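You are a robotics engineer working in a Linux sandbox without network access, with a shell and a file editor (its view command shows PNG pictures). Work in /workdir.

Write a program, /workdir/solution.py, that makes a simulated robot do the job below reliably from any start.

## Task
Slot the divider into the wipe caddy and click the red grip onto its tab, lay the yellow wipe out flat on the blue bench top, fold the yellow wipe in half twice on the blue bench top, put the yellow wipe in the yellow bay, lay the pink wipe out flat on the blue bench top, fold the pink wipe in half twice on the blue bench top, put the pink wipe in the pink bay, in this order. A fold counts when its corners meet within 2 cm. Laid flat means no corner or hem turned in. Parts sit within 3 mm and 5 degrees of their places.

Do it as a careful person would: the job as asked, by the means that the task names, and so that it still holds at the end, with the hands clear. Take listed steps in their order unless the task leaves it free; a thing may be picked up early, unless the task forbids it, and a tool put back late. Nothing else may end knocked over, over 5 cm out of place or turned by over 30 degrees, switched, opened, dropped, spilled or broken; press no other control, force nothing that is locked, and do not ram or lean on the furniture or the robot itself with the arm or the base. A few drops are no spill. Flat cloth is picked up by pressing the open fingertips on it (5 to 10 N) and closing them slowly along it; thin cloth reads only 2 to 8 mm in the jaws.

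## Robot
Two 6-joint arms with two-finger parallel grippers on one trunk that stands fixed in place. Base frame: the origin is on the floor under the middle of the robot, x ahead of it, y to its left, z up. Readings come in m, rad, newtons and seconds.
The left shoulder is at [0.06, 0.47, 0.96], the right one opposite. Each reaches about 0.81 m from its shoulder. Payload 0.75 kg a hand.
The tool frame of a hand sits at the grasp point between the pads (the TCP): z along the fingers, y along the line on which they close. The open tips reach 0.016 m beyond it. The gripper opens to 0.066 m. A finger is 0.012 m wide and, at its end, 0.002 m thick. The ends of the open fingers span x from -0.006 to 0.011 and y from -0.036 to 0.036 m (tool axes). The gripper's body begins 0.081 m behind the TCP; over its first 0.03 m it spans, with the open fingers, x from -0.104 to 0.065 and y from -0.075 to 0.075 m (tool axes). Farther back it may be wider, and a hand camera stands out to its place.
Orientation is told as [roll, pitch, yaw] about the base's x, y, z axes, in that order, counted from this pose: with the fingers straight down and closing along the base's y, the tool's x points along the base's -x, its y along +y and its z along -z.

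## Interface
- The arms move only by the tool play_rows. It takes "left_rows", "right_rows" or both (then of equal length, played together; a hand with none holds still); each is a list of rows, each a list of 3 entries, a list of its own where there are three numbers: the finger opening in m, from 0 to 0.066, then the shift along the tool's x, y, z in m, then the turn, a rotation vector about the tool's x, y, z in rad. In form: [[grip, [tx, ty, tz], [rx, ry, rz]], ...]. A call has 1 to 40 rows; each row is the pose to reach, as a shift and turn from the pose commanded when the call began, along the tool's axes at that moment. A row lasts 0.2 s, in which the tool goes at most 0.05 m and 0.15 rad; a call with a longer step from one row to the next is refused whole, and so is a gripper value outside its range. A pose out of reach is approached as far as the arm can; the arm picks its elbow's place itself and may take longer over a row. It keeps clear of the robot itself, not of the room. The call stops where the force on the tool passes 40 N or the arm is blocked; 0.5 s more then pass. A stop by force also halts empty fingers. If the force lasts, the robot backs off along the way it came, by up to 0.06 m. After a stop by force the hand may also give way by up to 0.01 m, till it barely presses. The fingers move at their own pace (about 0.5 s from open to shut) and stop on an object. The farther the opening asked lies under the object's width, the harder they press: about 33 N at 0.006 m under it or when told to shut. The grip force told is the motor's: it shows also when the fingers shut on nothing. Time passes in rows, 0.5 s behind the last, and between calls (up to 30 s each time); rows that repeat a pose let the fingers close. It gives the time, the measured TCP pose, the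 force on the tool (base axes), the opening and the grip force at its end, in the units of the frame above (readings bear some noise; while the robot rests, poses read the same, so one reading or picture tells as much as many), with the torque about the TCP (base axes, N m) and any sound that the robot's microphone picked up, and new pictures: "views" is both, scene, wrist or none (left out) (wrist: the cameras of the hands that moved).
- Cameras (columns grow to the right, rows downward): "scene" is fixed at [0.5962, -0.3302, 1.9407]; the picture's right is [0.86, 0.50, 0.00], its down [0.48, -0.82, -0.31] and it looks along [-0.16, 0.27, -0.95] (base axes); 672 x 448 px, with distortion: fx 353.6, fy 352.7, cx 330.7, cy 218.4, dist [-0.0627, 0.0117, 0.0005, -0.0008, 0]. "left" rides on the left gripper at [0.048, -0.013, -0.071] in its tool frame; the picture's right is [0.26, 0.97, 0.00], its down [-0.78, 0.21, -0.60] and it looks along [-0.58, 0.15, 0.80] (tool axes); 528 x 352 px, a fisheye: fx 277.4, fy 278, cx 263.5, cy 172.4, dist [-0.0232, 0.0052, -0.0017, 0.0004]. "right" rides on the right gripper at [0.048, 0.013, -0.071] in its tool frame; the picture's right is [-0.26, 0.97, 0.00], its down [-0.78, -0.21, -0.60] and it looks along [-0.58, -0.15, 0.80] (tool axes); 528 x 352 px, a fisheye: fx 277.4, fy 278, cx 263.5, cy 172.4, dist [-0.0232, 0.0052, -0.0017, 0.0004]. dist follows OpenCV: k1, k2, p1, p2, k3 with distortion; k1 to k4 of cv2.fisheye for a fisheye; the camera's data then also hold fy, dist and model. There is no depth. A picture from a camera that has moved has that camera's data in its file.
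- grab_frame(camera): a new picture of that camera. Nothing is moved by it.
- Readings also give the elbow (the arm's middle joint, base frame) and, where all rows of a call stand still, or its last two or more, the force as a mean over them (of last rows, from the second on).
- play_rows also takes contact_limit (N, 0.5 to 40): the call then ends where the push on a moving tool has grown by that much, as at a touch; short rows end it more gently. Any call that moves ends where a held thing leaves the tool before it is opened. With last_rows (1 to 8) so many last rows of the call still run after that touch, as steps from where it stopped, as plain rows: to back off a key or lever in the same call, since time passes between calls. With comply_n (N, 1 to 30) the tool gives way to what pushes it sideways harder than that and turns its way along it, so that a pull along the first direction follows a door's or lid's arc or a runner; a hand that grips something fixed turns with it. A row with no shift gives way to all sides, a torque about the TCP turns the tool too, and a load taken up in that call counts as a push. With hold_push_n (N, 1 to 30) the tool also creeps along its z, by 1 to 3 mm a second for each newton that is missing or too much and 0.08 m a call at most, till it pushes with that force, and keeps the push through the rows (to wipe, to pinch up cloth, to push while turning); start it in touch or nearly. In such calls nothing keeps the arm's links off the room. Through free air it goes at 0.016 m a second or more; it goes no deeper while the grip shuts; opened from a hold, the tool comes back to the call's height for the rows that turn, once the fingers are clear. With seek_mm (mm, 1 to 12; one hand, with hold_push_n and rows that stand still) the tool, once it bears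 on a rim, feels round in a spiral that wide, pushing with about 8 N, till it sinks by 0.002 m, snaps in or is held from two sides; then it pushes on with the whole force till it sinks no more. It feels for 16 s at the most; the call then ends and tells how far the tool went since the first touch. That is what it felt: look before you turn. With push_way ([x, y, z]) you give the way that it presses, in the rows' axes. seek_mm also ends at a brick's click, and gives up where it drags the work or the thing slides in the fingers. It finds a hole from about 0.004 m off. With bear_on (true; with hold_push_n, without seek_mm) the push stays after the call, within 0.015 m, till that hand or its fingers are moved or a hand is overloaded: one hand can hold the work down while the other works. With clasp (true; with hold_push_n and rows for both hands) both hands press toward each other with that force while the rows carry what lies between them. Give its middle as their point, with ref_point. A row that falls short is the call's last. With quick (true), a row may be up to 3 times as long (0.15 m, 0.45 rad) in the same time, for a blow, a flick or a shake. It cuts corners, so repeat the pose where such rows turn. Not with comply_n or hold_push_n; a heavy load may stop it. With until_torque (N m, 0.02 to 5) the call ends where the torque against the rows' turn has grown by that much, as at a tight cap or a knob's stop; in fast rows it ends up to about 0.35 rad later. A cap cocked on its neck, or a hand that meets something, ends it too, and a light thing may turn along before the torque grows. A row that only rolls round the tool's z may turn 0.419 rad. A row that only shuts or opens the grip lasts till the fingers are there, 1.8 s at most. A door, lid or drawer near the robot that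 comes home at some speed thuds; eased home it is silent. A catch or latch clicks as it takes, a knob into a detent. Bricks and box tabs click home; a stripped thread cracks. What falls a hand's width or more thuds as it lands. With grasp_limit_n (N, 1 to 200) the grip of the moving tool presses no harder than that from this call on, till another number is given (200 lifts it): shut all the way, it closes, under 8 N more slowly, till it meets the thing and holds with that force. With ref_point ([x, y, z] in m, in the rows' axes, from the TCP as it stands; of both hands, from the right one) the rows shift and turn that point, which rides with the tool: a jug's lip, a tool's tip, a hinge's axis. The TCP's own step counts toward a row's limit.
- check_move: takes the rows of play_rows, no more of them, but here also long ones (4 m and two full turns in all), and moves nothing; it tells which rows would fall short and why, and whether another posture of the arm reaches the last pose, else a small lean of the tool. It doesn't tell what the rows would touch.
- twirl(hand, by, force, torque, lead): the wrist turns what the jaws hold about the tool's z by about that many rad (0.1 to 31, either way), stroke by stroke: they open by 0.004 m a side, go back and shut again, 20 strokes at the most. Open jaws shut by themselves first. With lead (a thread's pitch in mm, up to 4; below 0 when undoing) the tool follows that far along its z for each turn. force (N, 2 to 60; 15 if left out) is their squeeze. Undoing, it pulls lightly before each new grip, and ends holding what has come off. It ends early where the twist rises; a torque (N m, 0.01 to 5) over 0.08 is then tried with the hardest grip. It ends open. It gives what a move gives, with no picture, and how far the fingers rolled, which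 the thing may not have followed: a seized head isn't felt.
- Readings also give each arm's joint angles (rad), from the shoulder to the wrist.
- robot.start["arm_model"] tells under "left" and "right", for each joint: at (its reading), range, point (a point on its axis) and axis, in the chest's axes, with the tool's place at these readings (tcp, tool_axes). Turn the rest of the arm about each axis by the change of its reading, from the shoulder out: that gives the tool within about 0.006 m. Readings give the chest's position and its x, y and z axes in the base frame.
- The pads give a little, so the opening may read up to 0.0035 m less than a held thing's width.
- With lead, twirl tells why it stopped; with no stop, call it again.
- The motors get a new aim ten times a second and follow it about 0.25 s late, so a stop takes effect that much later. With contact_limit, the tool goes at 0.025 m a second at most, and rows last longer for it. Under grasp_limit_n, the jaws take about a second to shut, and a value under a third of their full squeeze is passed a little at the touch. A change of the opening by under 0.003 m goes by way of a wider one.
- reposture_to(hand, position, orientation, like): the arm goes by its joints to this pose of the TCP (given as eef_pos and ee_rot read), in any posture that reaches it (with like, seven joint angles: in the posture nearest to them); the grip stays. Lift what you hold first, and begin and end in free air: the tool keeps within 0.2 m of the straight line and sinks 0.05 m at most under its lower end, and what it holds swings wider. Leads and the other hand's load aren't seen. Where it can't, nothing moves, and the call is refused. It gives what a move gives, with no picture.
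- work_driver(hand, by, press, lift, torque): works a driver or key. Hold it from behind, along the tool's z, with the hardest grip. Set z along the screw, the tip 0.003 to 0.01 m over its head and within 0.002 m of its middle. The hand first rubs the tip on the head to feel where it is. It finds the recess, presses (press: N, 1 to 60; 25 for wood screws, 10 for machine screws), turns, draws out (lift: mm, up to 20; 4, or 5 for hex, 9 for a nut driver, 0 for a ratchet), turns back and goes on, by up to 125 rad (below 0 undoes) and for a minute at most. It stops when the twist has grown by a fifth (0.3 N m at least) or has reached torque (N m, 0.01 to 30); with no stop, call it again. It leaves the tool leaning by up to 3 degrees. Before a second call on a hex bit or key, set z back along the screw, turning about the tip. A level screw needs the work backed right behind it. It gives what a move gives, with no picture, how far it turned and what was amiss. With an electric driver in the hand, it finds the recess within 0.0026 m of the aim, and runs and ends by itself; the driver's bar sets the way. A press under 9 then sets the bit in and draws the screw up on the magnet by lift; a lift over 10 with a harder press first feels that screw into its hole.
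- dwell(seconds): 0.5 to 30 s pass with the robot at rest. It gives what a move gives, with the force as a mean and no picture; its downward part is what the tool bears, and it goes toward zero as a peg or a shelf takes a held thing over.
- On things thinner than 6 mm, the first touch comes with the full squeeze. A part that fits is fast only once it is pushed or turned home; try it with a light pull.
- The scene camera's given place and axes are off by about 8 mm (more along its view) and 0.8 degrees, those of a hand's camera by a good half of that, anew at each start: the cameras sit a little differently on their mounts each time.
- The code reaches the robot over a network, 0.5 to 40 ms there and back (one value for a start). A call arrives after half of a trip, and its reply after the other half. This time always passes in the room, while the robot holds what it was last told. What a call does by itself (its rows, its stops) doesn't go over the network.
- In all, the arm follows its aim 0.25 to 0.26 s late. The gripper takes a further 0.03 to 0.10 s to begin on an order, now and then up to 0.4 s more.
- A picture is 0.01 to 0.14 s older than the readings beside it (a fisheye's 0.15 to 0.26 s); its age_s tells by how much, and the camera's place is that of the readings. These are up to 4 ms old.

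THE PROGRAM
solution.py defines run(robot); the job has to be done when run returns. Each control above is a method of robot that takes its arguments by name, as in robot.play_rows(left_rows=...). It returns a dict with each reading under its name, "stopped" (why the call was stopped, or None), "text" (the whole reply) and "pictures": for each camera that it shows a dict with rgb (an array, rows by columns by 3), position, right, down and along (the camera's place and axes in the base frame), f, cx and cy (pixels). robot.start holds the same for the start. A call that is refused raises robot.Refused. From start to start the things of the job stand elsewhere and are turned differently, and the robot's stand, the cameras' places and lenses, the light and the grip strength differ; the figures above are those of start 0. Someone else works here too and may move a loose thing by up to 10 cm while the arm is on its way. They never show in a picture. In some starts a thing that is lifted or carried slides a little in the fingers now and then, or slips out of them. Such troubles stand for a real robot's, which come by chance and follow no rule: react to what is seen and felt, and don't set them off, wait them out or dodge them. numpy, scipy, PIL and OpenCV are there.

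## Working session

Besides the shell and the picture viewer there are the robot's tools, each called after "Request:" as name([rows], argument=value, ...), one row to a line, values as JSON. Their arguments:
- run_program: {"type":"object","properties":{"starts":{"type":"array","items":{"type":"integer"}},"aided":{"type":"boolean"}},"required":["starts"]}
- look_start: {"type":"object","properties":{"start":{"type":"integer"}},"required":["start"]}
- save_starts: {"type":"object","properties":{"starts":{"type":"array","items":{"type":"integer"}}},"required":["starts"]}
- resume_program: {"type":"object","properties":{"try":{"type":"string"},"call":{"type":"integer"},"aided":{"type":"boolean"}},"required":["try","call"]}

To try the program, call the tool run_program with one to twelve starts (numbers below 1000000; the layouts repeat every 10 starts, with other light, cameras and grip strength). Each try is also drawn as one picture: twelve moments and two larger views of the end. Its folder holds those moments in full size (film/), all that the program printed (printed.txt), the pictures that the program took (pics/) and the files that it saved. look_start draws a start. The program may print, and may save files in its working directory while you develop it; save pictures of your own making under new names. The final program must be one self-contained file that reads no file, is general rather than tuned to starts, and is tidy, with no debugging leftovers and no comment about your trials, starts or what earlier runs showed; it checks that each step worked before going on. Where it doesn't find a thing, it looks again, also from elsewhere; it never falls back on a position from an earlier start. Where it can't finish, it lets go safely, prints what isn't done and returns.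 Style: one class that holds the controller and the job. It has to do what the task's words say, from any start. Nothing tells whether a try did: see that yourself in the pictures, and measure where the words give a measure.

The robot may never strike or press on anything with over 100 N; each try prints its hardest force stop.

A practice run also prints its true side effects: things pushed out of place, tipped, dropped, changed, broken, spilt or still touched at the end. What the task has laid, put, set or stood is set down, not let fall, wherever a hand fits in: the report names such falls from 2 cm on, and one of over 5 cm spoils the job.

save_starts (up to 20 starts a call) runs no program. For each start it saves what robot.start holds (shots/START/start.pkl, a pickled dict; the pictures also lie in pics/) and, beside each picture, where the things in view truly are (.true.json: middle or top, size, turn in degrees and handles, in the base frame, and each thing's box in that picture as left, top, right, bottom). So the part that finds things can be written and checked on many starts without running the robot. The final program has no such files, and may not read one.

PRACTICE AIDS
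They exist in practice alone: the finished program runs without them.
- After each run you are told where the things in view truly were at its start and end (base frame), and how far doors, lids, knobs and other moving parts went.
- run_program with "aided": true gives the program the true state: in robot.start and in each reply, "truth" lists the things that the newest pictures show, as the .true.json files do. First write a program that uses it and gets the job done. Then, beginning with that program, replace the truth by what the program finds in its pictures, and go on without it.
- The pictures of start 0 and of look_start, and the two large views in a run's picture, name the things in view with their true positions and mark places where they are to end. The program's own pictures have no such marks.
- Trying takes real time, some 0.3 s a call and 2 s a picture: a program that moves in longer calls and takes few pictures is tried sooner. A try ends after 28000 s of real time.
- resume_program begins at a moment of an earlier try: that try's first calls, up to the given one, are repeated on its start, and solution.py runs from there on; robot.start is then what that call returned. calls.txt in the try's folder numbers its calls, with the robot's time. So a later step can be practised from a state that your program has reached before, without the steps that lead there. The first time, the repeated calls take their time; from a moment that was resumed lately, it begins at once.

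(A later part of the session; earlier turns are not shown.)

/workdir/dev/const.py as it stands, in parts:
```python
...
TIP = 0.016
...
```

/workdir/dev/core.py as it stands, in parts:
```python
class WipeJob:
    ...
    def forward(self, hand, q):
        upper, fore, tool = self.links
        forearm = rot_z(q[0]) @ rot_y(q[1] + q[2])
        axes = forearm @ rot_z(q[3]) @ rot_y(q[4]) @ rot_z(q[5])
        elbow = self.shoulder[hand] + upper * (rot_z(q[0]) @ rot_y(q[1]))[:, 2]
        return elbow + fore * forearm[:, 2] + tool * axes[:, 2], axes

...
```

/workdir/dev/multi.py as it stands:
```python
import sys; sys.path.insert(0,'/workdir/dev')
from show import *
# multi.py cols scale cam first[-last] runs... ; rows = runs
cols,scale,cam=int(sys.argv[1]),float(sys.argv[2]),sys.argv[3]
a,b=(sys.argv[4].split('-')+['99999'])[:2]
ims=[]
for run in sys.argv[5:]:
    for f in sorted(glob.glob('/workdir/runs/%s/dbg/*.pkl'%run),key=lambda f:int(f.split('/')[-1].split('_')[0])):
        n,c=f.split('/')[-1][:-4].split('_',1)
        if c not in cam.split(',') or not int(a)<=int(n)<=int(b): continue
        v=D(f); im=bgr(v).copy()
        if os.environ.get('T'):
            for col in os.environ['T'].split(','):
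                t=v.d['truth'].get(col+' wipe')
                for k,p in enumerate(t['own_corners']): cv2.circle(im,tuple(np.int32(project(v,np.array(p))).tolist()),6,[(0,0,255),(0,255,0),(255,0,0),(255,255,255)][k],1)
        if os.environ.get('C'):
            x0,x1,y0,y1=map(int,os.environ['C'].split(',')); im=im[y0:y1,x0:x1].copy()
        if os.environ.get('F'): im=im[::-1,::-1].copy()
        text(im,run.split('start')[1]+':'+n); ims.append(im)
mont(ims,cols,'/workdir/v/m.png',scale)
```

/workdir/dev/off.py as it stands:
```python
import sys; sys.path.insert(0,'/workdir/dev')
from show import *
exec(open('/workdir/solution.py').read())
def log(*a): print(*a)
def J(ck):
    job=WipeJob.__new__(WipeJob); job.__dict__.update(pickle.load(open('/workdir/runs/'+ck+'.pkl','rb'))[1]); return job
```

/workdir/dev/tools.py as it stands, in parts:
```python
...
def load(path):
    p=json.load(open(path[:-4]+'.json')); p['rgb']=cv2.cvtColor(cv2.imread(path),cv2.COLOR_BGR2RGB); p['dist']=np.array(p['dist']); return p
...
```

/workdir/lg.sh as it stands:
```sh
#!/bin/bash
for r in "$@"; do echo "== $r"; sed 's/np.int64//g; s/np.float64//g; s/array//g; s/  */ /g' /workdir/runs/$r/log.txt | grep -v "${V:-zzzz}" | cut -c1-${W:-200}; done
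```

Request:
run_program(starts=[1,2,6,8], aided=true)

```text
start 1: the program ran to its end; ended at 264 s after 130 calls; force stops 0; side effects: wp pink tub was pushed out of place; picture: runs/050_start1/film.png
truly, at the start (base frame, m): divider middle [0.543, -0.45, 0.779], turned 6.0 degrees; red grip middle [0.417, -0.503, 0.751], turned -1.0 degrees; yellow wipe middle [0.339, 0.402, 0.763], its own corners [[0.313, 0.513, 0.745], [0.333, 0.418, 0.745], [0.443, 0.306, 0.77], [0.256, 0.418, 0.745]], 28% lying open; blue bench top top [0.51, 0.05, 0.74], turned -90.0 degrees; yellow bay top [0.355, -0.25, 0.744], turned -90.0 degrees; pink wipe middle [0.567, 0.41, 0.758], its own corners [[0.59, 0.487, 0.741], [0.525, 0.414, 0.741], [0.534, 0.272, 0.744], [0.682, 0.458, 0.741]], 32% lying open; pink bay top [0.555, -0.25, 0.744], turned -90.0 degrees; wipe caddy middle [0.455, -0.25, 0.76], turned -90.0 degrees; white wash tray middle [0.343, 0.409, 0.752], turned -81.0 degrees; black wash tray middle [0.498, 0.059, 0.752], turned -142.0 degrees
truly, at the end (base frame, m): divider middle [0.543, -0.45, 0.779], turned 6.0 degrees; red grip middle [0.417, -0.503, 0.751], turned -1.0 degrees; yellow wipe middle [0.344, 0.0, 0.746], its own corners [[0.411, 0.077, 0.743], [0.349, 0.002, 0.741], [0.385, 0.091, 0.741], [0.383, 0.098, 0.747]], 28% lying open; blue bench top top [0.51, 0.05, 0.74], turned -90.0 degrees; yellow bay top [0.355, -0.25, 0.744], turned -90.0 degrees; pink wipe middle [0.567, 0.41, 0.758], its own corners [[0.59, 0.487, 0.741], [0.525, 0.414, 0.741], [0.534, 0.272, 0.744], [0.682, 0.458, 0.741]], 32% lying open; pink bay top [0.555, -0.25, 0.744], turned -90.0 degrees; white wash tray middle [0.343, 0.409, 0.752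], turned -81.0 degrees; divider rest middle [0.543, -0.45, 0.752], turned 6.0 degrees

start 2: the program ran to its end; ended at 348 s after 169 calls; force stops 0; side effects: wp pink tub was pushed out of place; picture: runs/050_start2/film.png
truly, at the start (base frame, m): divider middle [0.445, -0.375, 0.779], turned -23.0 degrees; red grip middle [0.424, -0.472, 0.751], turned 1.0 degrees; yellow wipe middle [0.394, 0.458, 0.766], its own corners [[0.377, 0.579, 0.747], [0.38, 0.465, 0.745], [0.498, 0.38, 0.771], [0.34, 0.498, 0.751]], 19% lying open; blue bench top top [0.56, 0.1, 0.74], turned -90.0 degrees; yellow bay top [0.405, -0.2, 0.744], turned -90.0 degrees; pink wipe middle [0.617, 0.46, 0.758], its own corners [[0.64, 0.537, 0.741], [0.575, 0.464, 0.741], [0.584, 0.322, 0.744], [0.732, 0.508, 0.741]], 32% lying open; pink bay top [0.605, -0.2, 0.744], turned -90.0 degrees; white wash tray middle [0.399, 0.481, 0.752], turned -102.0 degrees; black wash tray middle [0.465, 0.099, 0.752], turned -10.0 degrees; wipe caddy middle [0.505, -0.2, 0.76], turned -90.0 degrees
truly, at the end (base frame, m): divider middle [0.445, -0.375, 0.779], turned -23.0 degrees; red grip middle [0.424, -0.472, 0.751], turned 1.0 degrees; yellow wipe middle [0.415, -0.194, 0.75], its own corners [[0.484, -0.135, 0.752], [0.475, -0.121, 0.745], [0.492, -0.126, 0.745], [0.476, -0.153, 0.745]], 26% lying open; blue bench top top [0.56, 0.1, 0.74], turned -90.0 degrees; yellow bay top [0.405, -0.2, 0.744], turned -90.0 degrees; pink wipe middle [0.617, 0.46, 0.758], its own corners [[0.64, 0.537, 0.741], [0.575, 0.464, 0.741], [0.584, 0.322, 0.744], [0.732, 0.508, 0.741]], 32% lying open; pink bay top [0.605, -0.2, 0.744], turned -90.0 degrees; white wash tray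 middle [0.399, 0.481, 0.752], turned -102.0 degrees

start 6: the program ran to its end; ended at 208 s after 106 calls; force stops 0; side effects: none; picture: runs/050_start6/film.png
truly, at the start (base frame, m): divider middle [0.428, -0.441, 0.779], turned -30.0 degrees; red grip middle [0.26, -0.413, 0.751], turned -92.0 degrees; yellow wipe middle [0.336, 0.403, 0.764], its own corners [[0.323, 0.524, 0.745], [0.344, 0.419, 0.745], [0.432, 0.318, 0.746], [0.263, 0.423, 0.755]], 25% lying open; blue bench top top [0.51, 0.05, 0.74], turned -90.0 degrees; yellow bay top [0.355, -0.25, 0.744], turned -90.0 degrees; pink wipe middle [0.574, 0.422, 0.766], its own corners [[0.593, 0.491, 0.741], [0.552, 0.42, 0.745], [0.512, 0.312, 0.745], [0.688, 0.445, 0.741]], 27% lying open; pink bay top [0.555, -0.25, 0.744], turned -90.0 degrees; wipe caddy middle [0.455, -0.25, 0.76], turned -90.0 degrees; black wash tray middle [0.58, 0.304, 0.752], turned -91.0 degrees; white wash tray middle [0.351, 0.427, 0.752], turned -88.0 degrees
truly, at the end (base frame, m): divider middle [0.428, -0.441, 0.779], turned -30.0 degrees; red grip middle [0.26, -0.413, 0.751], turned -92.0 degrees; yellow wipe middle [0.408, 0.013, 0.742], its own corners [[0.277, 0.164, 0.751], [0.255, -0.121, 0.754], [0.536, -0.147, 0.741], [0.567, 0.145, 0.742]], 97% lying open; blue bench top top [0.51, 0.05, 0.74], turned -90.0 degrees; yellow bay top [0.355, -0.25, 0.744], turned -90.0 degrees; pink wipe middle [0.574, 0.469, 0.766], its own corners [[0.596, 0.532, 0.741], [0.552, 0.467, 0.745], [0.512, 0.361, 0.745], [0.69, 0.489, 0.741]], 26% lying open; pink bay top [0.555, -0.25, 0.744], turned -90.0 degrees; white wash tray middle [0.351, 0.427, 0.752], turned -88.0 degrees; divider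 rest middle [0.428, -0.441, 0.752], turned -30.0 degrees

start 8: the program ran to its end; ended at 349 s after 156 calls; force stops 0; side effects: none; picture: runs/050_start8/film.png
truly, at the start (base frame, m): divider middle [0.674, -0.324, 0.779], turned -20.0 degrees; red grip middle [0.362, -0.406, 0.751], turned -18.0 degrees; yellow wipe middle [0.387, 0.505, 0.762], its own corners [[0.373, 0.626, 0.745], [0.381, 0.518, 0.745], [0.481, 0.39, 0.743], [0.325, 0.536, 0.745]], 27% lying open; blue bench top top [0.56, 0.15, 0.74], turned -90.0 degrees; yellow bay top [0.405, -0.15, 0.744], turned -90.0 degrees; pink wipe middle [0.625, 0.506, 0.765], its own corners [[0.65, 0.594, 0.741], [0.575, 0.525, 0.746], [0.552, 0.425, 0.745], [0.667, 0.499, 0.745]], 24% lying open; pink bay top [0.605, -0.15, 0.744], turned -90.0 degrees; white wash tray middle [0.4, 0.545, 0.752], turned -90.0 degrees; black wash tray middle [0.637, 0.432, 0.752], turned -96.0 degrees
truly, at the end (base frame, m): divider middle [0.674, -0.324, 0.779], turned -20.0 degrees; red grip middle [0.362, -0.406, 0.751], turned -18.0 degrees; yellow wipe middle [0.393, 0.096, 0.753], its own corners [[0.367, 0.038, 0.741], [0.415, 0.07, 0.741], [0.377, 0.109, 0.741], [0.364, 0.081, 0.784]], 24% lying open; blue bench top top [0.56, 0.15, 0.74], turned -90.0 degrees; yellow bay top [0.405, -0.15, 0.744], turned -90.0 degrees; pink wipe middle [0.626, 0.506, 0.762], its own corners [[0.65, 0.595, 0.741], [0.575, 0.525, 0.746], [0.546, 0.426, 0.745], [0.646, 0.494, 0.745]], 26% lying open; pink bay top [0.605, -0.15, 0.744], turned -90.0 degrees; white wash tray middle [0.401, 0.545, 0.752], turned -90.0 degrees
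```

```bash
cd /workdir; V=CHECKP W=210 ./lg.sh $(ls runs | tail -4)
```

```text
== 050_start1
[25 58s 64r] steady True
[26 58s 64r] fit_caddy 149 149 [ 0.1 0. -1.7]
[26 58s 65r] trays {'white': ([ 0.3445, 0.4087, -1.3963]), 'black': ([0.4992, 0.0572, 0.6632])} {'white wash tray': ([0.343, 0.409, 0.752], -81.0), 'black wash tray': ([0.498, 0.059, 0.752], -142.0)}
[27 58s 66r] tray black [0.4992 0.0572 0.6632] [0.7142 0.0572 1.5666] left [(0.0), (0.12), (0.26), (0.48)]
[32 68s 77r] rim 0.0036 [-2.9 -0.8 -5.4]
[34 71s 81r] rim 0.0036 [-2.1 1.1 -3.5]
[39 79s 91r] fit_caddy 149 149 [ 0.1 0.1 -1.6]
[39 79s 91r] trays {'white': ([ 0.3445, 0.4089, -1.3963]), 'black': ([0.7094, 0.0575, 1.5708])} {'white wash tray': ([0.343, 0.409, 0.752], -81.0), 'black wash tray': ([0.709, 0.058, 0.752], -90.0)}
[39 79s 91r] SCRATCH
[40 79s 93r] fit_caddy 149 148 [ 0.1 0. -1.1]
[43 86s 104r] down {'left': ([0.1, -1.4, 2.5], (0.0))}
[46 92s 129r] pinched [0.0025]
[50 109s 195r] length 0.2326766446718298 [[50, 40, -171], [7, -32, -229], [-32, -65, -134], [-30, 12, -70]]
[56 122s 247r] catch right scene->wrist [-4. -2.] out -1.46 truth (1, [0, 0, 2])
[57 124s 255r] down {'right': ([-0.8, -1.3, 1.0], (0.06))}
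[60 129s 273r] pinched [0.0018]
[69 139s 320r] span 0.295 reached 0.2834 [0.0023, 0.0017] [[0.427, 0.09, 0.886], [0.404, -0.118, 1.071], [0.408, 0.109, 0.913], [0.4, 0.167, 0.983]]
[78 161s 407r] catch left scene->wrist [2. 4.] out 0.19 truth (0, [1, -1, 3])
[79 163s 413r] down {'left': ([-2.1, 1.2, -1.7], (0.06))}
[82 167s 425r] pinched [0.0017]
[88 174s 449r] span 0.282 reached 0.2634 [0.0014, 0.0017] [[0.398, 0.153, 1.07], [0.403, -0.109, 1.07], [0.38, -0.122, 0.795], [0.395, 0.166, 0.781]]
[94 193s 498r] STATE yellow [[273, 163, 7], [260, -123, 10], [541, -149, 1], [561, 146, 10]] open 0.97 top 19 sides [289, 286, 282, 296] xy 411 3d 411
[94 193s 498r] QUAD ([[262, -122], [542, -151], [568, 144], [273, 159]], 'sides', [281, 295, 295, 282], 'gaps', [1, 2, 8, 3], 'bends', [5, 3, 4, 3])
[98 202s 510r] corner left 4 3 truth (0, [3, 0, 7])
[99 202s 511r] corner right 1 0 truth (1, [-1, -1, 10])
[100 204s 514r] down {'left': ([0.4, 1.0, 0.6], (0.12)), 'right': ([0.1, -1.6, 1.2], (0.12))}
[103 208s 531r] pinched [0.0017, 0.0017]
[106 213s 548r] corner left -8 None truth (3, [-7, 0, 9])
[107 213s 550r] corner right 1 0 truth (2, [0, 1, 1])
[116 225s 574r] STATE yellow [[498, 135, 3], [486, -140, 4], [490, -145, 1], [492, 150, 3]] open 0.49 top 25 sides [16, 275, 7, 295] xy 295 3d 295
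[116 225s 574r] QUAD ([[345, -144], [493, -147], [503, 148], [367, 142]], 'sides', [148, 295, 136, 287], 'gaps', [5, 5, 11, 0], 'bends', [2, 5, 1, 7])
[119 235s 586r] down {'right': ([-1.7, 2.0, 1.7], (0.1))}
[122 245s 613r] pinched [0.0032]
[130 264s 663r] STATE yellow [[411, 77, 3], [349, 2, 1], [385, 91, 1], [383, 98, 7]] open 0.28 top 29 sides [35, 97, 96, 9] xy 102 3d 102
[130 264s 663r] QUAD ([[284, -87], [431, -66], [407, 103], [254, 54]], 'sides', [150, 170, 160, 144], 'gaps', [9, 7, 24, 8], 'bends', [2, 12, 1, 6])
[130 264s 663r] Traceback (most recent call last):
 File "solution.py", line 1770, in run
 exec(open('/workdir/cmd.txt').read(), {**globals(), 'job': job, 'start': start})
 ~~~~^^^^^^^^^^^^^^^^^^^^^^^^^^^^^^^^^^^^^^^^^^^^^^^^^^^^^^^^^^^^^^^^^^^^^^^^^^^^
 File "<string>", line 3, in <module>
 File "solution.py", line 1604, in fold_across
 raise RuntimeError("the second fold is not true")
RuntimeError: the second fold is not true

== 050_start2
[25 58s 65r] steady True
[26 58s 66r] fit_caddy 149 147 [0. 0. 0.6]
[26 58s 66r] trays {'white': ([0.4 , 0.4807, 1.3614]), 'black': ([ 0.4706, 0.0978, -0.1745])} {'white wash tray': ([0.399, 0.481, 0.752], -102.0), 'black wash tray': ([0.465, 0.099, 0.752], -10.0)}
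[27 58s 68r] tray black [ 0.4706 0.0978 -0.1745] [ 0.7256 0.0978 -1.5703] left [(0.0), (0.0), (0.0), (0.42)]
[32 69s 77r] rim 0.0036 [-0.5 -0.3 -0.9]
[34 75s 87r] rim 0.0036 [-3. -7.3 1.5]
[39 83s 98r] fit_caddy 149 149 [ 0. -0. -0.4]
[39 83s 99r] trays {'white': ([0.4001, 0.4806, 1.3614]), 'black': ([ 0.7217, 0.0888, -1.6057])} {'white wash tray': ([0.399, 0.481, 0.752], -102.0), 'black wash tray': ([0.716, 0.089, 0.752], -91.0)}
[39 83s 99r] SCRATCH
[40 83s 100r] fit_caddy 149 149 [ 0.1 -0. 0. ]
[43 90s 112r] down {'left': ([3.0, 0.4, 6.0], (0.0))}
[46 100s 158r] pinched [0.0038]
[50 117s 229r] length 0.21066651289223415 [[35, 41, -135], [-23, -31, -209], [25, -32, -208], [-2, 52, -12]]
[56 131s 290r] catch right scene->wrist [ 6. -1.] out -1.34 truth (2, [-10, -2, 7])
[57 133s 297r] down {'right': ([-2.4, -1.7, 1.8], (0.06))}
[60 137s 315r] pinched [0.0019]
[64 143s 349r] span 0.220 reached 0.2103 [0.0034, 0.0021] [[0.427, 0.218, 0.915], [0.45, 0.107, 0.856], [0.406, -0.03, 1.064], [0.37, 0.204, 1.032]]
[73 166s 434r] catch left scene->wrist [ 4. -0.] out 0.01 truth (1, [-2, 0, 1])
[74 168s 440r] down {'left': ([-2.8, 1.7, 0.5], (0.06))}
[77 172s 453r] pinched [0.0025]
[84 182s 486r] span 0.281 reached 0.2669 [0.0025, 0.0019] [[0.34, 0.211, 0.795], [0.414, 0.209, 1.059], [0.408, -0.057, 1.067], [0.423, -0.055, 0.779]]
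[90 201s 537r] STATE yellow [[534, 267, 1], [265, 203, 11], [296, -69, 6], [586, -23, 2]] open 0.95 top 15 sides [295, 277, 274, 294] xy 412 3d 412
[90 201s 537r] QUAD ([[307, -75], [591, -24], [538, 268], [269, 190]], 'sides', [288, 297, 280, 268], 'gaps', [3, 6, 8, 7], 'bends', [1, 3, 5, 4])
[94 208s 547r] catch right scene->wrist [-1. 2.] out -0.61 truth (3, [-4, -1, 2])
[95 208s 549r] catch left scene->wrist [-1. -3.] out 1.02 truth (0, [-3, 1, 1])
[96 210s 552r] down {'right': ([0.2, 1.7, 6.7], (0.56)), 'left': ([-1.4, 1.2, 0.4], (0.06))}
[99 214s 566r] pinched [0.0019, 0.0019]
[105 222s 590r] span 0.285 reached 0.2700 [0.0019, 0.0019] [[0.414, 0.212, 1.066], [0.406, 0.201, 0.786], [0.404, -0.082, 0.786], [0.417, -0.064, 1.053]]
[105 222s 590r] RELAY
[111 241s 631r] STATE yellow [[290, 210, 9], [577, 196, 1], [566, -94, 1], [283, -70, 16]] open 0.98 top 16 sides [280, 287, 290, 284] xy 411 3d 411
[111 241s 631r] QUAD ([[287, -80], [568, -98], [582, 194], [293, 211]], 'sides', [282, 292, 289, 291], 'gaps', [2, 4, 4, 6], 'bends', [2, 3, 2, 2])
[115 250s 639r] corner left 2 3 truth (0, [-2, -4, 9])
[116 250s 640r] corner right 3 5 truth (3, [-1, 14, 16])
[117 252s 643r] down {'left': ([0.6, 1.0, 0.2], (0.12)), 'right': ([-1.3, -1.2, 1.8], (0.12))}
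[120 256s 654r] pinched [0.0021, 0.0025]
[123 261s 668r] corner left 4 None truth (1, [-10, -1, 1])
[124 261s 669r] corner right 1 None truth (2, [-5, 6, 1])
[133 273s 695r] STATE yellow [[512, 201, 7], [514, 197, 1], [510, -88, 1], [507, -78, 5]] open 0.51 top 17 sides [279, 7, 285, 11] xy 289 3d 289
[133 273s 695r] QUAD ([[368, -95], [511, -93], [516, 201], [372, 203]], 'sides', [143, 294, 144, 299], 'gaps', [4, 4, 4, 5], 'bends', [1, 3, 1, 2])
[136 283s 706r] down {'left': ([-1.5, -0.6, -0.4], (0.0))}
[139 293s 743r] pinched [0.0034]
[147 312s 787r] STATE yellow [[433, 122, 10], [430, 123, 2], [447, 116, 2], [434, 92, 3]] open 0.27 top 23 sides [31, 9, 18, 27] xy 31 3d 31
[147 312s 787r] QUAD ([[299, -27], [442, -26], [454, 125], [294, 115]], 'sides', [143, 151, 161, 141], 'gaps', [8, 3, 14, 3], 'bends', [1, 2, 1, 1])
[150 321s 795r] down {'right': ([-1.5, -1.7, 2.0], (0.12))}
[153 326s 813r] pinched [0.0023]
[155 329s 826r] hang xy 44 3d 44
[162 342s 853r] STATE yellow [[484, -135, 12], [475, -121, 5], [492, -126, 5], [476, -153, 5]] open 0.26 top 29 sides [21, 18, 18, 31] xy 32 3d 32
[162 342s 853r] QUAD None
[169 348s 861r] Traceback (most recent call last):
 File "solution.py", line 1770, in run
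 exec(open('/workdir/cmd.txt').read(), {**globals(), 'job': job, 'start': start})
 ~~~~^^^^^^^^^^^^^^^^^^^^^^^^^^^^^^^^^^^^^^^^^^^^^^^^^^^^^^^^^^^^^^^^^^^^^^^^^^^^
 File "<string>", line 4, in <module>
 File "solution.py", line 1231, in put_trays_back
 self.see_trays()
 ~~~~~~~~~~~~~~^^
 File "solution.py", line 1207, in see_trays
 for shade, pose in find_trays(self.survey(), self.bench, self.caddy).items():
 ~~~~~~~~~~~^^
 File "solution.py", line 926, in survey
 view, caddy = self.overview()
 ~~~~~~~~~~~~~^^
 File "solution.py", line 922, in overview
 raise RuntimeError("the caddy was not found")
RuntimeError: the caddy was not found

== 050_start6
[25 58s 64r] steady True
[26 58s 65r] fit_caddy 165 164 [0.1 0. 0.2]
[26 58s 66r] trays {'white': ([ 0.349 , 0.4268, -1.5359]), 'black': ([ 0.5823, 0.3055, -1.5708])} {'black wash tray': ([0.58, 0.304, 0.752], -91.0), 'white wash tray': ([0.351, 0.427, 0.752], -88.0)}
[27 58s 67r] tray black [ 0.5823 0.3055 -1.5708] [ 0.5823 0.3555 -1.5708] left [(0.06), (0.02), (0.0), (0.0)]
[32 68s 77r] rim 0.0035 [-3.4 -1.7 -6.7]
[34 72s 91r] rim 0.0035 [-3.8 -3.3 -7. ]
[39 79s 102r] fit_caddy 165 164 [0.1 0. 0.2]
[39 79s 102r] trays {'white': ([ 0.3489, 0.4268, -1.5359]), 'black': ([ 0.5814, 0.3524, -1.5708])} {'black wash tray': ([0.58, 0.352, 0.752], -91.0), 'white wash tray': ([0.351, 0.427, 0.752], -88.0)}
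[39 79s 102r] SCRATCH
[40 79s 104r] fit_caddy 165 165 [0.1 0. 0.1]
[43 88s 117r] down {'left': ([2.7, -1.5, 5.1], (0.0))}
[46 93s 142r] pinched [0.0037]
[50 110s 211r] length 0.22089167485063343 [[64, 37, -172], [24, -37, -222], [49, -30, -82], [-35, 51, -28]]
[56 124s 270r] catch right scene->wrist [-0. -1.] out -1.80 truth (1, [1, -2, 1])
[57 126s 276r] down {'right': ([-3.7, 0.4, 0.9], (0.06))}
[60 130s 291r] pinched [0.0016]
[68 139s 336r] span 0.280 reached 0.2692 [0.0035, 0.0016] [[0.461, 0.088, 0.901], [0.41, -0.114, 1.069], [0.376, 0.056, 1.027], [0.35, 0.168, 1.021]]
[77 163s 425r] catch left scene->wrist [5. 5.] out 0.13 truth (0, [1, 0, 2])
[78 165s 430r] down {'left': ([-1.0, 2.1, -0.0], (0.06))}
[81 169s 443r] pinched [0.0016]
[86 177s 469r] span 0.266 reached 0.2567 [0.0014, 0.0016] [[0.405, 0.155, 1.068], [0.408, -0.107, 1.071], [0.362, -0.112, 0.791], [0.389, 0.172, 0.777]]
[92 195s 517r] STATE yellow [[277, 164, 11], [255, -121, 14], [536, -147, 1], [567, 145, 2]] open 0.97 top 16 sides [291, 286, 282, 294] xy 410 3d 410
[92 195s 517r] QUAD ([[258, -117], [534, -147], [569, 145], [276, 166]], 'sides', [278, 293, 293, 283], 'gaps', [4, 3, 7, 8], 'bends', [2, 2, 4, 3])
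[92 195s 517r] TROUBLE the wipe's corner is out of reach
[99 202s 526r] STATE yellow [[277, 164, 11], [255, -121, 14], [536, -147, 1], [567, 145, 2]] open 0.97 top 16 sides [291, 286, 282, 294] xy 410 3d 410
[99 202s 526r] QUAD ([[258, -117], [534, -147], [569, 144], [276, 166]], 'sides', [278, 293, 293, 284], 'gaps', [3, 3, 7, 8], 'bends', [2, 2, 4, 3])
[99 202s 526r] TROUBLE the wipe's corner is out of reach
[106 208s 534r] STATE yellow [[277, 164, 11], [255, -121, 14], [536, -147, 1], [567, 145, 2]] open 0.97 top 16 sides [291, 286, 282, 294] xy 410 3d 410
[106 208s 534r] QUAD ([[258, -117], [534, -147], [569, 144], [276, 166]], 'sides', [278, 293, 293, 284], 'gaps', [4, 3, 7, 8], 'bends', [2, 2, 4, 2])
[106 208s 534r] Traceback (most recent call last):
 File "solution.py", line 1770, in run
 exec(open('/workdir/cmd.txt').read(), {**globals(), 'job': job, 'start': start})
 ~~~~^^^^^^^^^^^^^^^^^^^^^^^^^^^^^^^^^^^^^^^^^^^^^^^^^^^^^^^^^^^^^^^^^^^^^^^^^^^^
 File "<string>", line 3, in <module>
 File "solution.py", line 1553, in spread
 raise RuntimeError("the %s wipe does not lie flat" % self.colour)
RuntimeError: the yellow wipe does not lie flat

== 050_start8
[25 56s 64r] steady True
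[26 56s 65r] fit_caddy 198 198 [ 0.1 -0.1 0.1]
[26 56s 66r] trays {'white': ([ 0.3945, 0.5448, -1.5708]), 'black': ([0.6326, 0.4299, 1.4661])} {'white wash tray': ([0.4, 0.545, 0.752], -90.0), 'black wash tray': ([0.637, 0.432, 0.752], -96.0)}
[26 56s 66r] SCRATCH
[27 56s 67r] fit_caddy 198 198 [ 0. -0.1 -0.9]
[30 63s 76r] down {'left': ([1.9, -0.7, 3.3], (0.0))}
[33 68s 101r] pinched [0.0048]
[37 86s 170r] length 0.20784631599493353 [[93, -13, -152], [32, 9, -208], [-23, -26, -149], [17, 48, -48]]
[43 100s 231r] catch right scene->wrist [3. 1.] out -0.74 truth (1, [6, -1, 2])
[44 102s 238r] down {'right': ([-1.9, -0.3, 3.2], (0.29))}
[47 106s 254r] pinched [0.002]
[54 115s 302r] STOP stopped in row 1 (right hand): the held thing left the tool; the commanded pose is now the measured one
[64 122s 334r] span 0.415 reached 0.4122 [0.0042, 0.0006] [[0.48, 0.377, 0.91], [0.463, 0.275, 0.848], [0.408, 0.339, 0.915], [0.383, 0.385, 1.024]]
[73 144s 395r] catch left scene->wrist [1. 4.] out -0.45 truth (1, [10, 5, 1])
[74 145s 399r] down {'left': ([-3.2, 0.7, -0.9], (0.06))}
[77 149s 413r] pinched [0.0026]
[81 157s 441r] span 0.419 reached 0.4182 [0.0024, 0.0006] [[0.375, 0.363, 0.83], [0.418, 0.339, 1.063], [0.418, 0.315, 0.799], [0.483, 0.388, 0.741]]
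[87 176s 493r] TROUBLE the wipe's corner is out of reach
[95 195s 515r] STATE yellow [[507, 303, 1], [281, 344, 1], [556, 298, 5], [582, 324, 5]] open 0.47 top 40 sides [78, 230, 279, 37] xy 302 3d 302
[95 195s 515r] QUAD ([[476, 230], [620, 315], [559, 449], [248, 337]], 'sides', [168, 147, 331, 252], 'gaps', [8, 12, 7, 25], 'bends', [27, 26, 5, 24])
[95 195s 515r] SCRATCH
[96 195s 516r] fit_caddy 198 198 [ 0. -0. -0.3]
[99 202s 526r] down {'left': ([-2.7, -0.8, -1.7], (0.0))}
[102 212s 566r] pinched [0.0044]
[106 230s 680r] length 0.18710228719551303 [[49, -12, -133], [-26, 31, -188], [32, -45, -36], [62, -22, -153]]
[112 244s 759r] catch right scene->wrist [-5. -4.] out -1.69 truth (3, [10, 0, 1])
[113 246s 764r] down {'right': ([-1.5, 0.8, 4.9], (0.5))}
[115 249s 772r] TEXT ['right hand out of reach, approached as far as the arm can: row 5 (row 5: joint 2 at its end (1 is at the shoulder); short by 0.004 m and 0.0 rad)']
[116 250s 775r] TEXT ['right hand out of reach, approached as far as the arm can: row 2 (row 2: joint 2 at its end (1 is at the shoulder); short by 0.007 m and 0.0 rad)']
[116 250s 775r] pinched [0.0]
[116 250s 775r] TROUBLE the wipe is not in the fingers
[124 271s 838r] STATE yellow [[416, 145, 1], [359, 191, 1], [407, 121, 4], [458, 147, 1]] open 0.19 top 57 sides [42, 73, 85, 57] xy 108 3d 108
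[124 271s 838r] QUAD ([[297, 181], [414, 108], [488, 164], [334, 279]], 'sides', [137, 93, 192, 105], 'gaps', [1, 6, 16, 27], 'bends', [15, 1, 10, 6])
[124 271s 838r] SCRATCH
[125 271s 839r] fit_caddy 198 198 [ 0.1 -0.1 -0.2]
[128 279s 851r] down {'left': ([-0.3, -1.0, 3.1], (0.0))}
[131 285s 879r] pinched [0.0052]
[135 302s 933r] length 0.15 [[30, -42, -124], [-5, 5, -52], [17, -69, -35], [52, -45, -133]]
[141 316s 979r] catch right scene->wrist [ 5. -1.] out -1.28 truth (3, [4, -1, 1])
[142 318s 984r] down {'right': ([-2.5, -3.1, 1.8], (0.19))}
[145 322s 997r] pinched [0.002]
[148 328s 1023r] span 0.205 reached 0.1938 [0.0044, 0.0018] [[0.407, 0.163, 0.928], [0.421, 0.2, 1.013], [0.397, 0.16, 1.054], [0.417, 0.022, 1.053]]
[148 328s 1023r] TROUBLE the right hand cannot reach
[156 349s 1066r] STATE yellow [[367, 38, 1], [415, 70, 1], [377, 109, 1], [364, 81, 44]] open 0.24 top 48 sides [61, 58, 54, 53] xy 72 3d 72
[156 349s 1066r] QUAD ([[291, -8], [483, 72], [443, 169], [341, 189]], 'sides', [208, 105, 104, 203], 'gaps', [50, 17, 10, 9], 'bends', [16, 13, 4, 13])
[156 349s 1066r] Traceback (most recent call last):
 File "solution.py", line 1770, in run
 exec(open('/workdir/cmd.txt').read(), {**globals(), 'job': job, 'start': start})
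 ~~~~^^^^^^^^^^^^^^^^^^^^^^^^^^^^^^^^^^^^^^^^^^^^^^^^^^^^^^^^^^^^^^^^^^^^^^^^^^^^
 File "<string>", line 3, in <module>
 File "solution.py", line 1553, in spread
 raise RuntimeError("the %s wipe does not lie flat" % self.colour)
RuntimeError: the yellow wipe does not lie flat
```

```bash
cd /workdir; T=yellow python3 dev/multi.py 4 0.85 right,left 98-130 050_start1; cp v/m.png v/m1.png;  T=yellow python3 dev/multi.py 4 0.85 right,left 115-162 050_start2; cp v/m.png v/m2.png; python3 dev/multi.py 3 0.85 right,left 28-36 050_start1
```

```text
(no output)
```

View /workdir/v/m1.png

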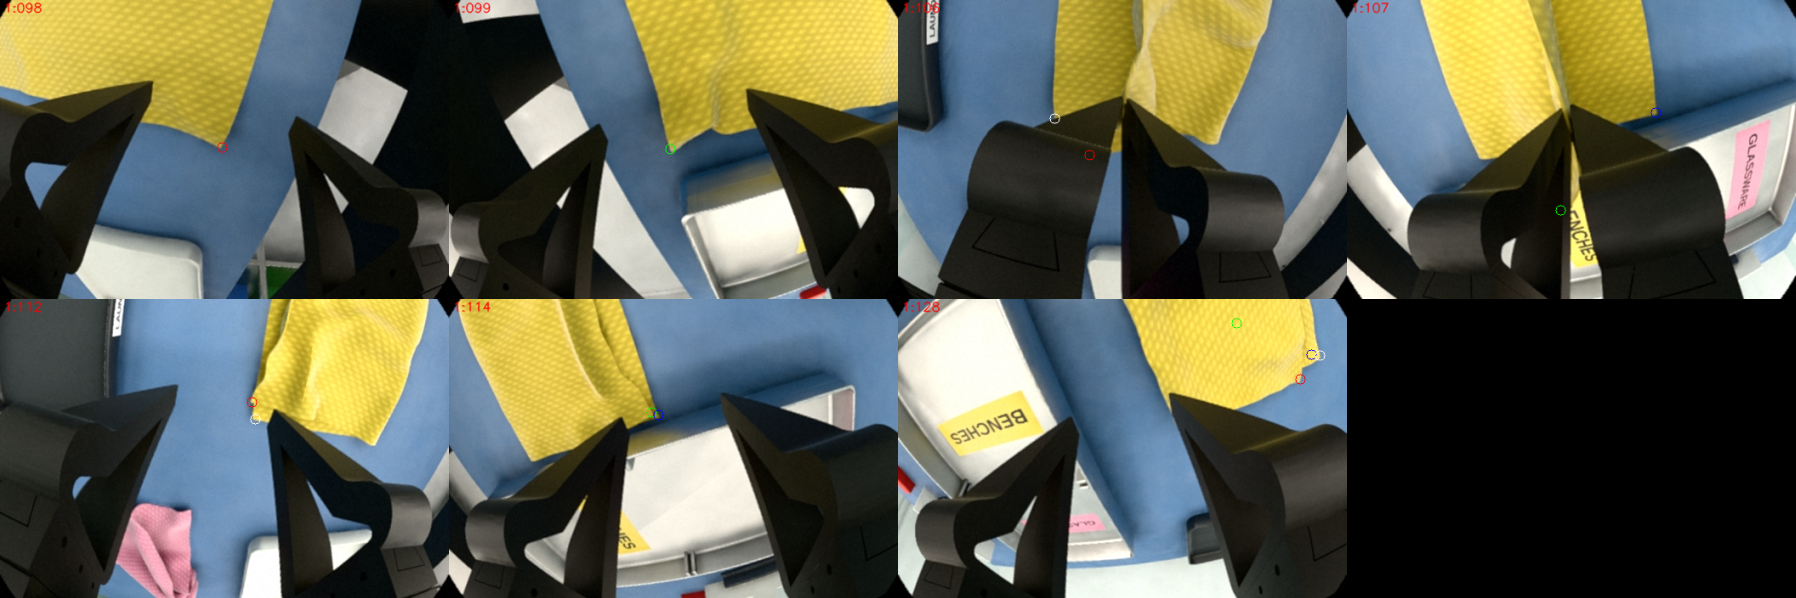

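View /workdir/v/m2.png

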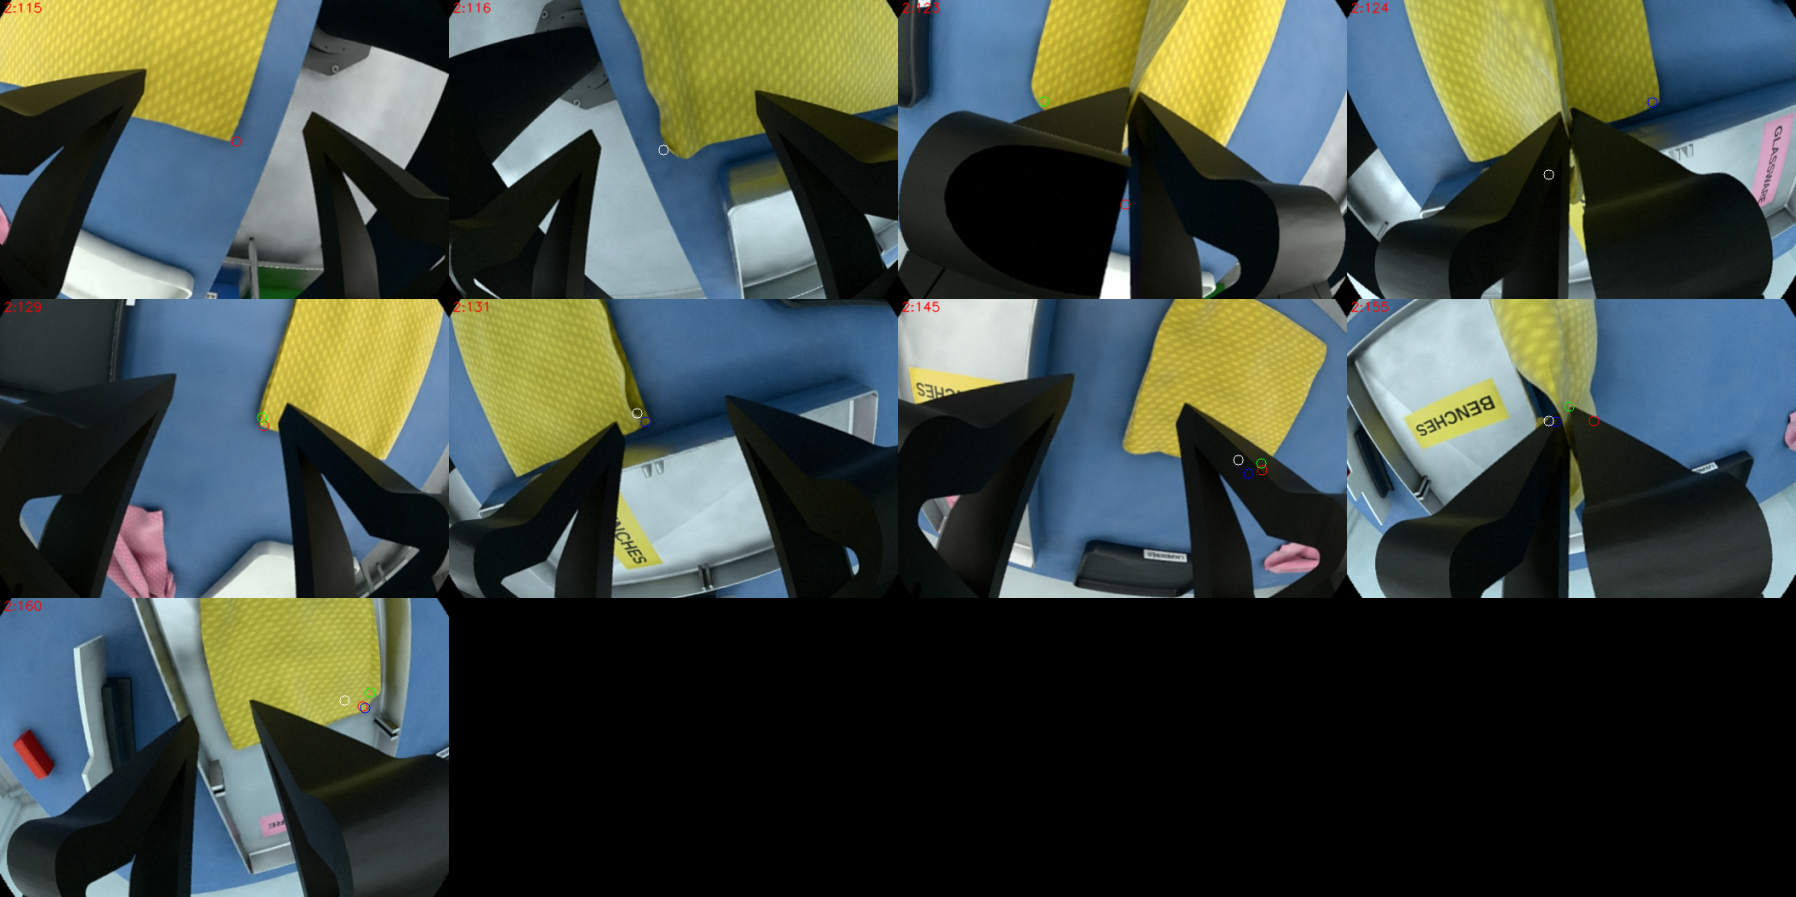

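View /workdir/v/m.png

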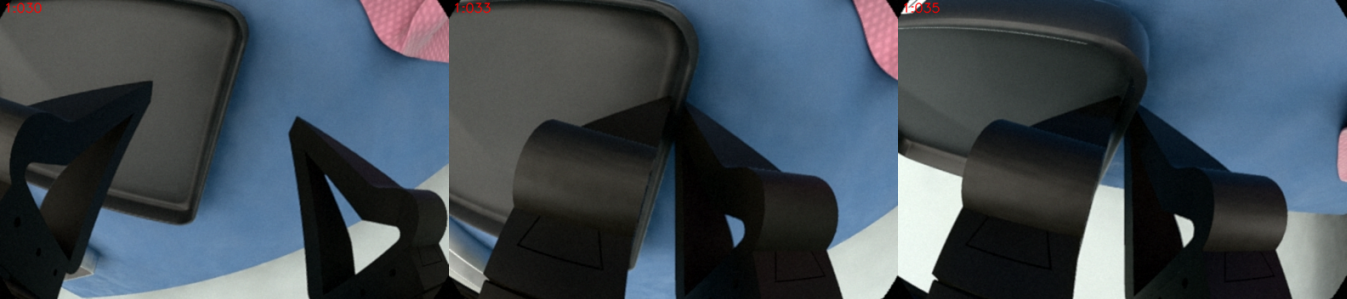

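```bash
cd /workdir; cat > dev/t_span.py <<'EOF'
exec(open('/workdir/dev/off.py').read())
run,a,b=sys.argv[1],int(sys.argv[2]),int(sys.argv[3])
job=J(run+'/ck_25'); f=open('/workdir/runs/%s/plays.pkl'%run,'rb'); R={}
while True:
    try: r=pickle.load(f)
    except EOFError: break
    R.setdefault(r[0],{})[r[1]]=r
import re
T=open('/workdir/runs/%s/texts.txt'%run).read().split('## ')
for n in range(a,b+1):
    if len(R.get(n,{}))<2: continue
    tip=lambda h,q:(lambda p:p[0]+TIP*p[1][:,2])(job.forward(h,q+job.offset[h]))
    got=np.linalg.norm(tip('left',R[n]['left'][2])-tip('right',R[n]['right'][2])); aim=np.linalg.norm(tip('left',R[n]['left'][4])-tip('right',R[n]['right'][4]))
    print(n,'aim %.1f got %.1f lag %.1f'%(1000*aim,1000*got,1000*(aim-got)),R[n]['left'][5],R[n]['right'][5],re.findall(r'opening: (\S+)',T[n]))
EOF
python3 dev/t_span.py 050_start8 47 58;  python3 dev/t_span.py 050_start1 60 90; python3 dev/t_span.py 050_start2 99 108
```

```text
48 aim 190.0 got 189.4 lag 0.6 [-8.5, 6.3, -6.2] [3.2, 5.5, -2.6] ['0.0042', '0.0018']
49 aim 205.0 got 203.0 lag 2.0 [10.4, -7.9, 4.4] [12.5, 19.5, 7.6] ['0.0042', '0.0018']
50 aim 220.0 got 219.6 lag 0.4 [9.6, -7.8, 5.4] [13.4, 19.5, 8.3] ['0.0042', '0.0018']
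51 aim 235.0 got 232.4 lag 2.6 [8.4, -7.6, 3.4] [-14.0, -15.4, -8.6] ['0.0042', '0.0018']
52 aim 250.0 got 245.7 lag 4.3 [9.2, -7.4, 4.1] [10.9, 16.0, 4.7] ['0.0042', '0.0018']
53 aim 265.0 got 256.7 lag 8.3 [8.8, -8.6, 3.8] [12.2, 17.9, 6.5] ['0.0042', '0.002']
54 aim 278.8 got 278.8 lag 0.0 [4.7, -1.8, 3.3] [6.4, 7.5, 4.8] ['0.0042', '0.0006']
55 aim 295.0 got 292.3 lag 2.7 [9.1, -6.3, 4.1] [13.5, 16.5, 6.8] ['0.0042', '0.0006']
56 aim 310.0 got 309.6 lag 0.4 [7.5, -5.4, 3.6] [-12.9, -15.0, -10.3] ['0.0042', '0.0006']
57 aim 325.0 got 320.9 lag 4.1 [8.7, -5.3, 4.7] [8.9, 12.5, 3.2] ['0.0042', '0.0006']
58 aim 340.0 got 337.8 lag 2.2 [9.3, -6.5, 4.3] [13.7, 17.6, 8.2] ['0.0042', '0.0006']
61 aim 190.0 got 188.7 lag 1.3 [-10.2, 9.8, -6.4] [-12.0, -12.8, -8.5] ['0.0024', '0.0017']
62 aim 205.0 got 201.0 lag 4.0 [11.0, -12.2, 6.4] [13.0, 15.7, 7.4] ['0.0024', '0.0017']
63 aim 220.0 got 217.2 lag 2.8 [11.4, -12.1, 5.4] [12.2, 15.2, 6.4] ['0.0024', '0.0017']
64 aim 235.0 got 230.1 lag 4.9 [12.0, -10.6, 5.5] [12.6, 14.2, 7.8] ['0.0024', '0.0017']
65 aim 250.0 got 244.6 lag 5.4 [11.4, -10.2, 4.9] [11.5, 14.3, 5.6] ['0.0024', '0.0017']
66 aim 265.0 got 258.1 lag 6.9 [11.3, -10.9, 4.4] [11.6, 14.5, 5.8] ['0.0023', '0.0017']
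67 aim 280.0 got 271.8 lag 8.2 [10.7, -11.4, 5.8] [11.1, 13.1, 5.4] ['0.0024', '0.0017']
68 aim 295.0 got 283.4 lag 11.6 [11.3, -11.6, 5.0] [10.1, 14.5, 5.6] ['0.0023', '0.0017']
70 aim 273.4 got 266.7 lag 6.7 [-19.4, 7.7, -4.8] [-19.3, -10.3, -5.3] ['0.0023', '0.0017']
71 aim 273.4 got 271.6 lag 1.8 [7.0, -9.2, -4.6] [6.5, 10.2, -3.7] ['0.0022', '0.0017']
83 aim 221.8 got 220.3 lag 1.6 [0.2, -0.2, -6.3] [-11.4, -11.1, -8.2] ['0.0014', '0.0017']
84 aim 236.8 got 234.7 lag 2.2 [11.9, -10.9, 6.3] [11.9, 14.4, 6.4] ['0.0014', '0.0017']
85 aim 251.8 got 249.3 lag 2.5 [11.2, -11.0, 5.0] [12.1, 13.3, 6.5] ['0.0014', '0.0017']
86 aim 266.8 got 259.2 lag 7.6 [10.8, -11.7, 5.1] [11.5, 14.9, 6.2] ['0.0014', '0.0017']
87 aim 281.8 got 263.4 lag 18.4 [10.4, -13.0, 4.5] [11.1, 16.9, 6.2] ['0.0014', '0.0017']
89 aim 260.4 got 253.5 lag 6.9 [-18.0, 6.7, -5.3] [-18.7, -9.9, -5.4] ['0.0014', '0.0017']
90 aim 260.4 got 255.9 lag 4.5 [1.7, -1.7, 3.7] [1.0, 1.6, 4.3] ['0.0014', '0.0017']
99 aim 244.8 got 249.4 lag -4.6 [13.6, -5.4, -6.0] [12.0, 11.8, -5.8] ['0.0019', '0.0019']
100 aim 224.8 got 227.0 lag -2.2 [0.8, 0.4, -5.9] [10.6, 11.1, 3.9] ['0.0019', '0.0019']
101 aim 239.8 got 238.4 lag 1.4 [10.6, -8.6, 5.0] [-10.4, -11.4, -5.8] ['0.0019', '0.0019']
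102 aim 254.8 got 253.3 lag 1.5 [10.1, -9.4, 6.1] [4.2, 6.5, 0.0] ['0.0019', '0.0019']
103 aim 269.8 got 264.5 lag 5.3 [11.5, -9.9, 5.5] [6.0, 7.8, 2.4] ['0.0019', '0.0019']
104 aim 284.8 got 270.0 lag 14.8 [12.0, -12.0, 5.6] [8.9, 14.4, 3.4] ['0.0019', '0.0019']
106 aim 267.0 got 262.7 lag 4.3 [-18.7, 7.0, -6.7] [-13.7, -7.5, -2.3] ['0.0019', '0.0017']
107 aim 267.0 got 264.9 lag 2.1 [2.5, -0.6, 3.9] [-1.7, -3.8, 4.4] ['0.0019', '0.0017']
108 aim 281.1 got 278.5 lag 2.6 [5.2, -7.8, -5.7] [6.9, 9.7, -3.7] ['0.0229', '0.0227']
```

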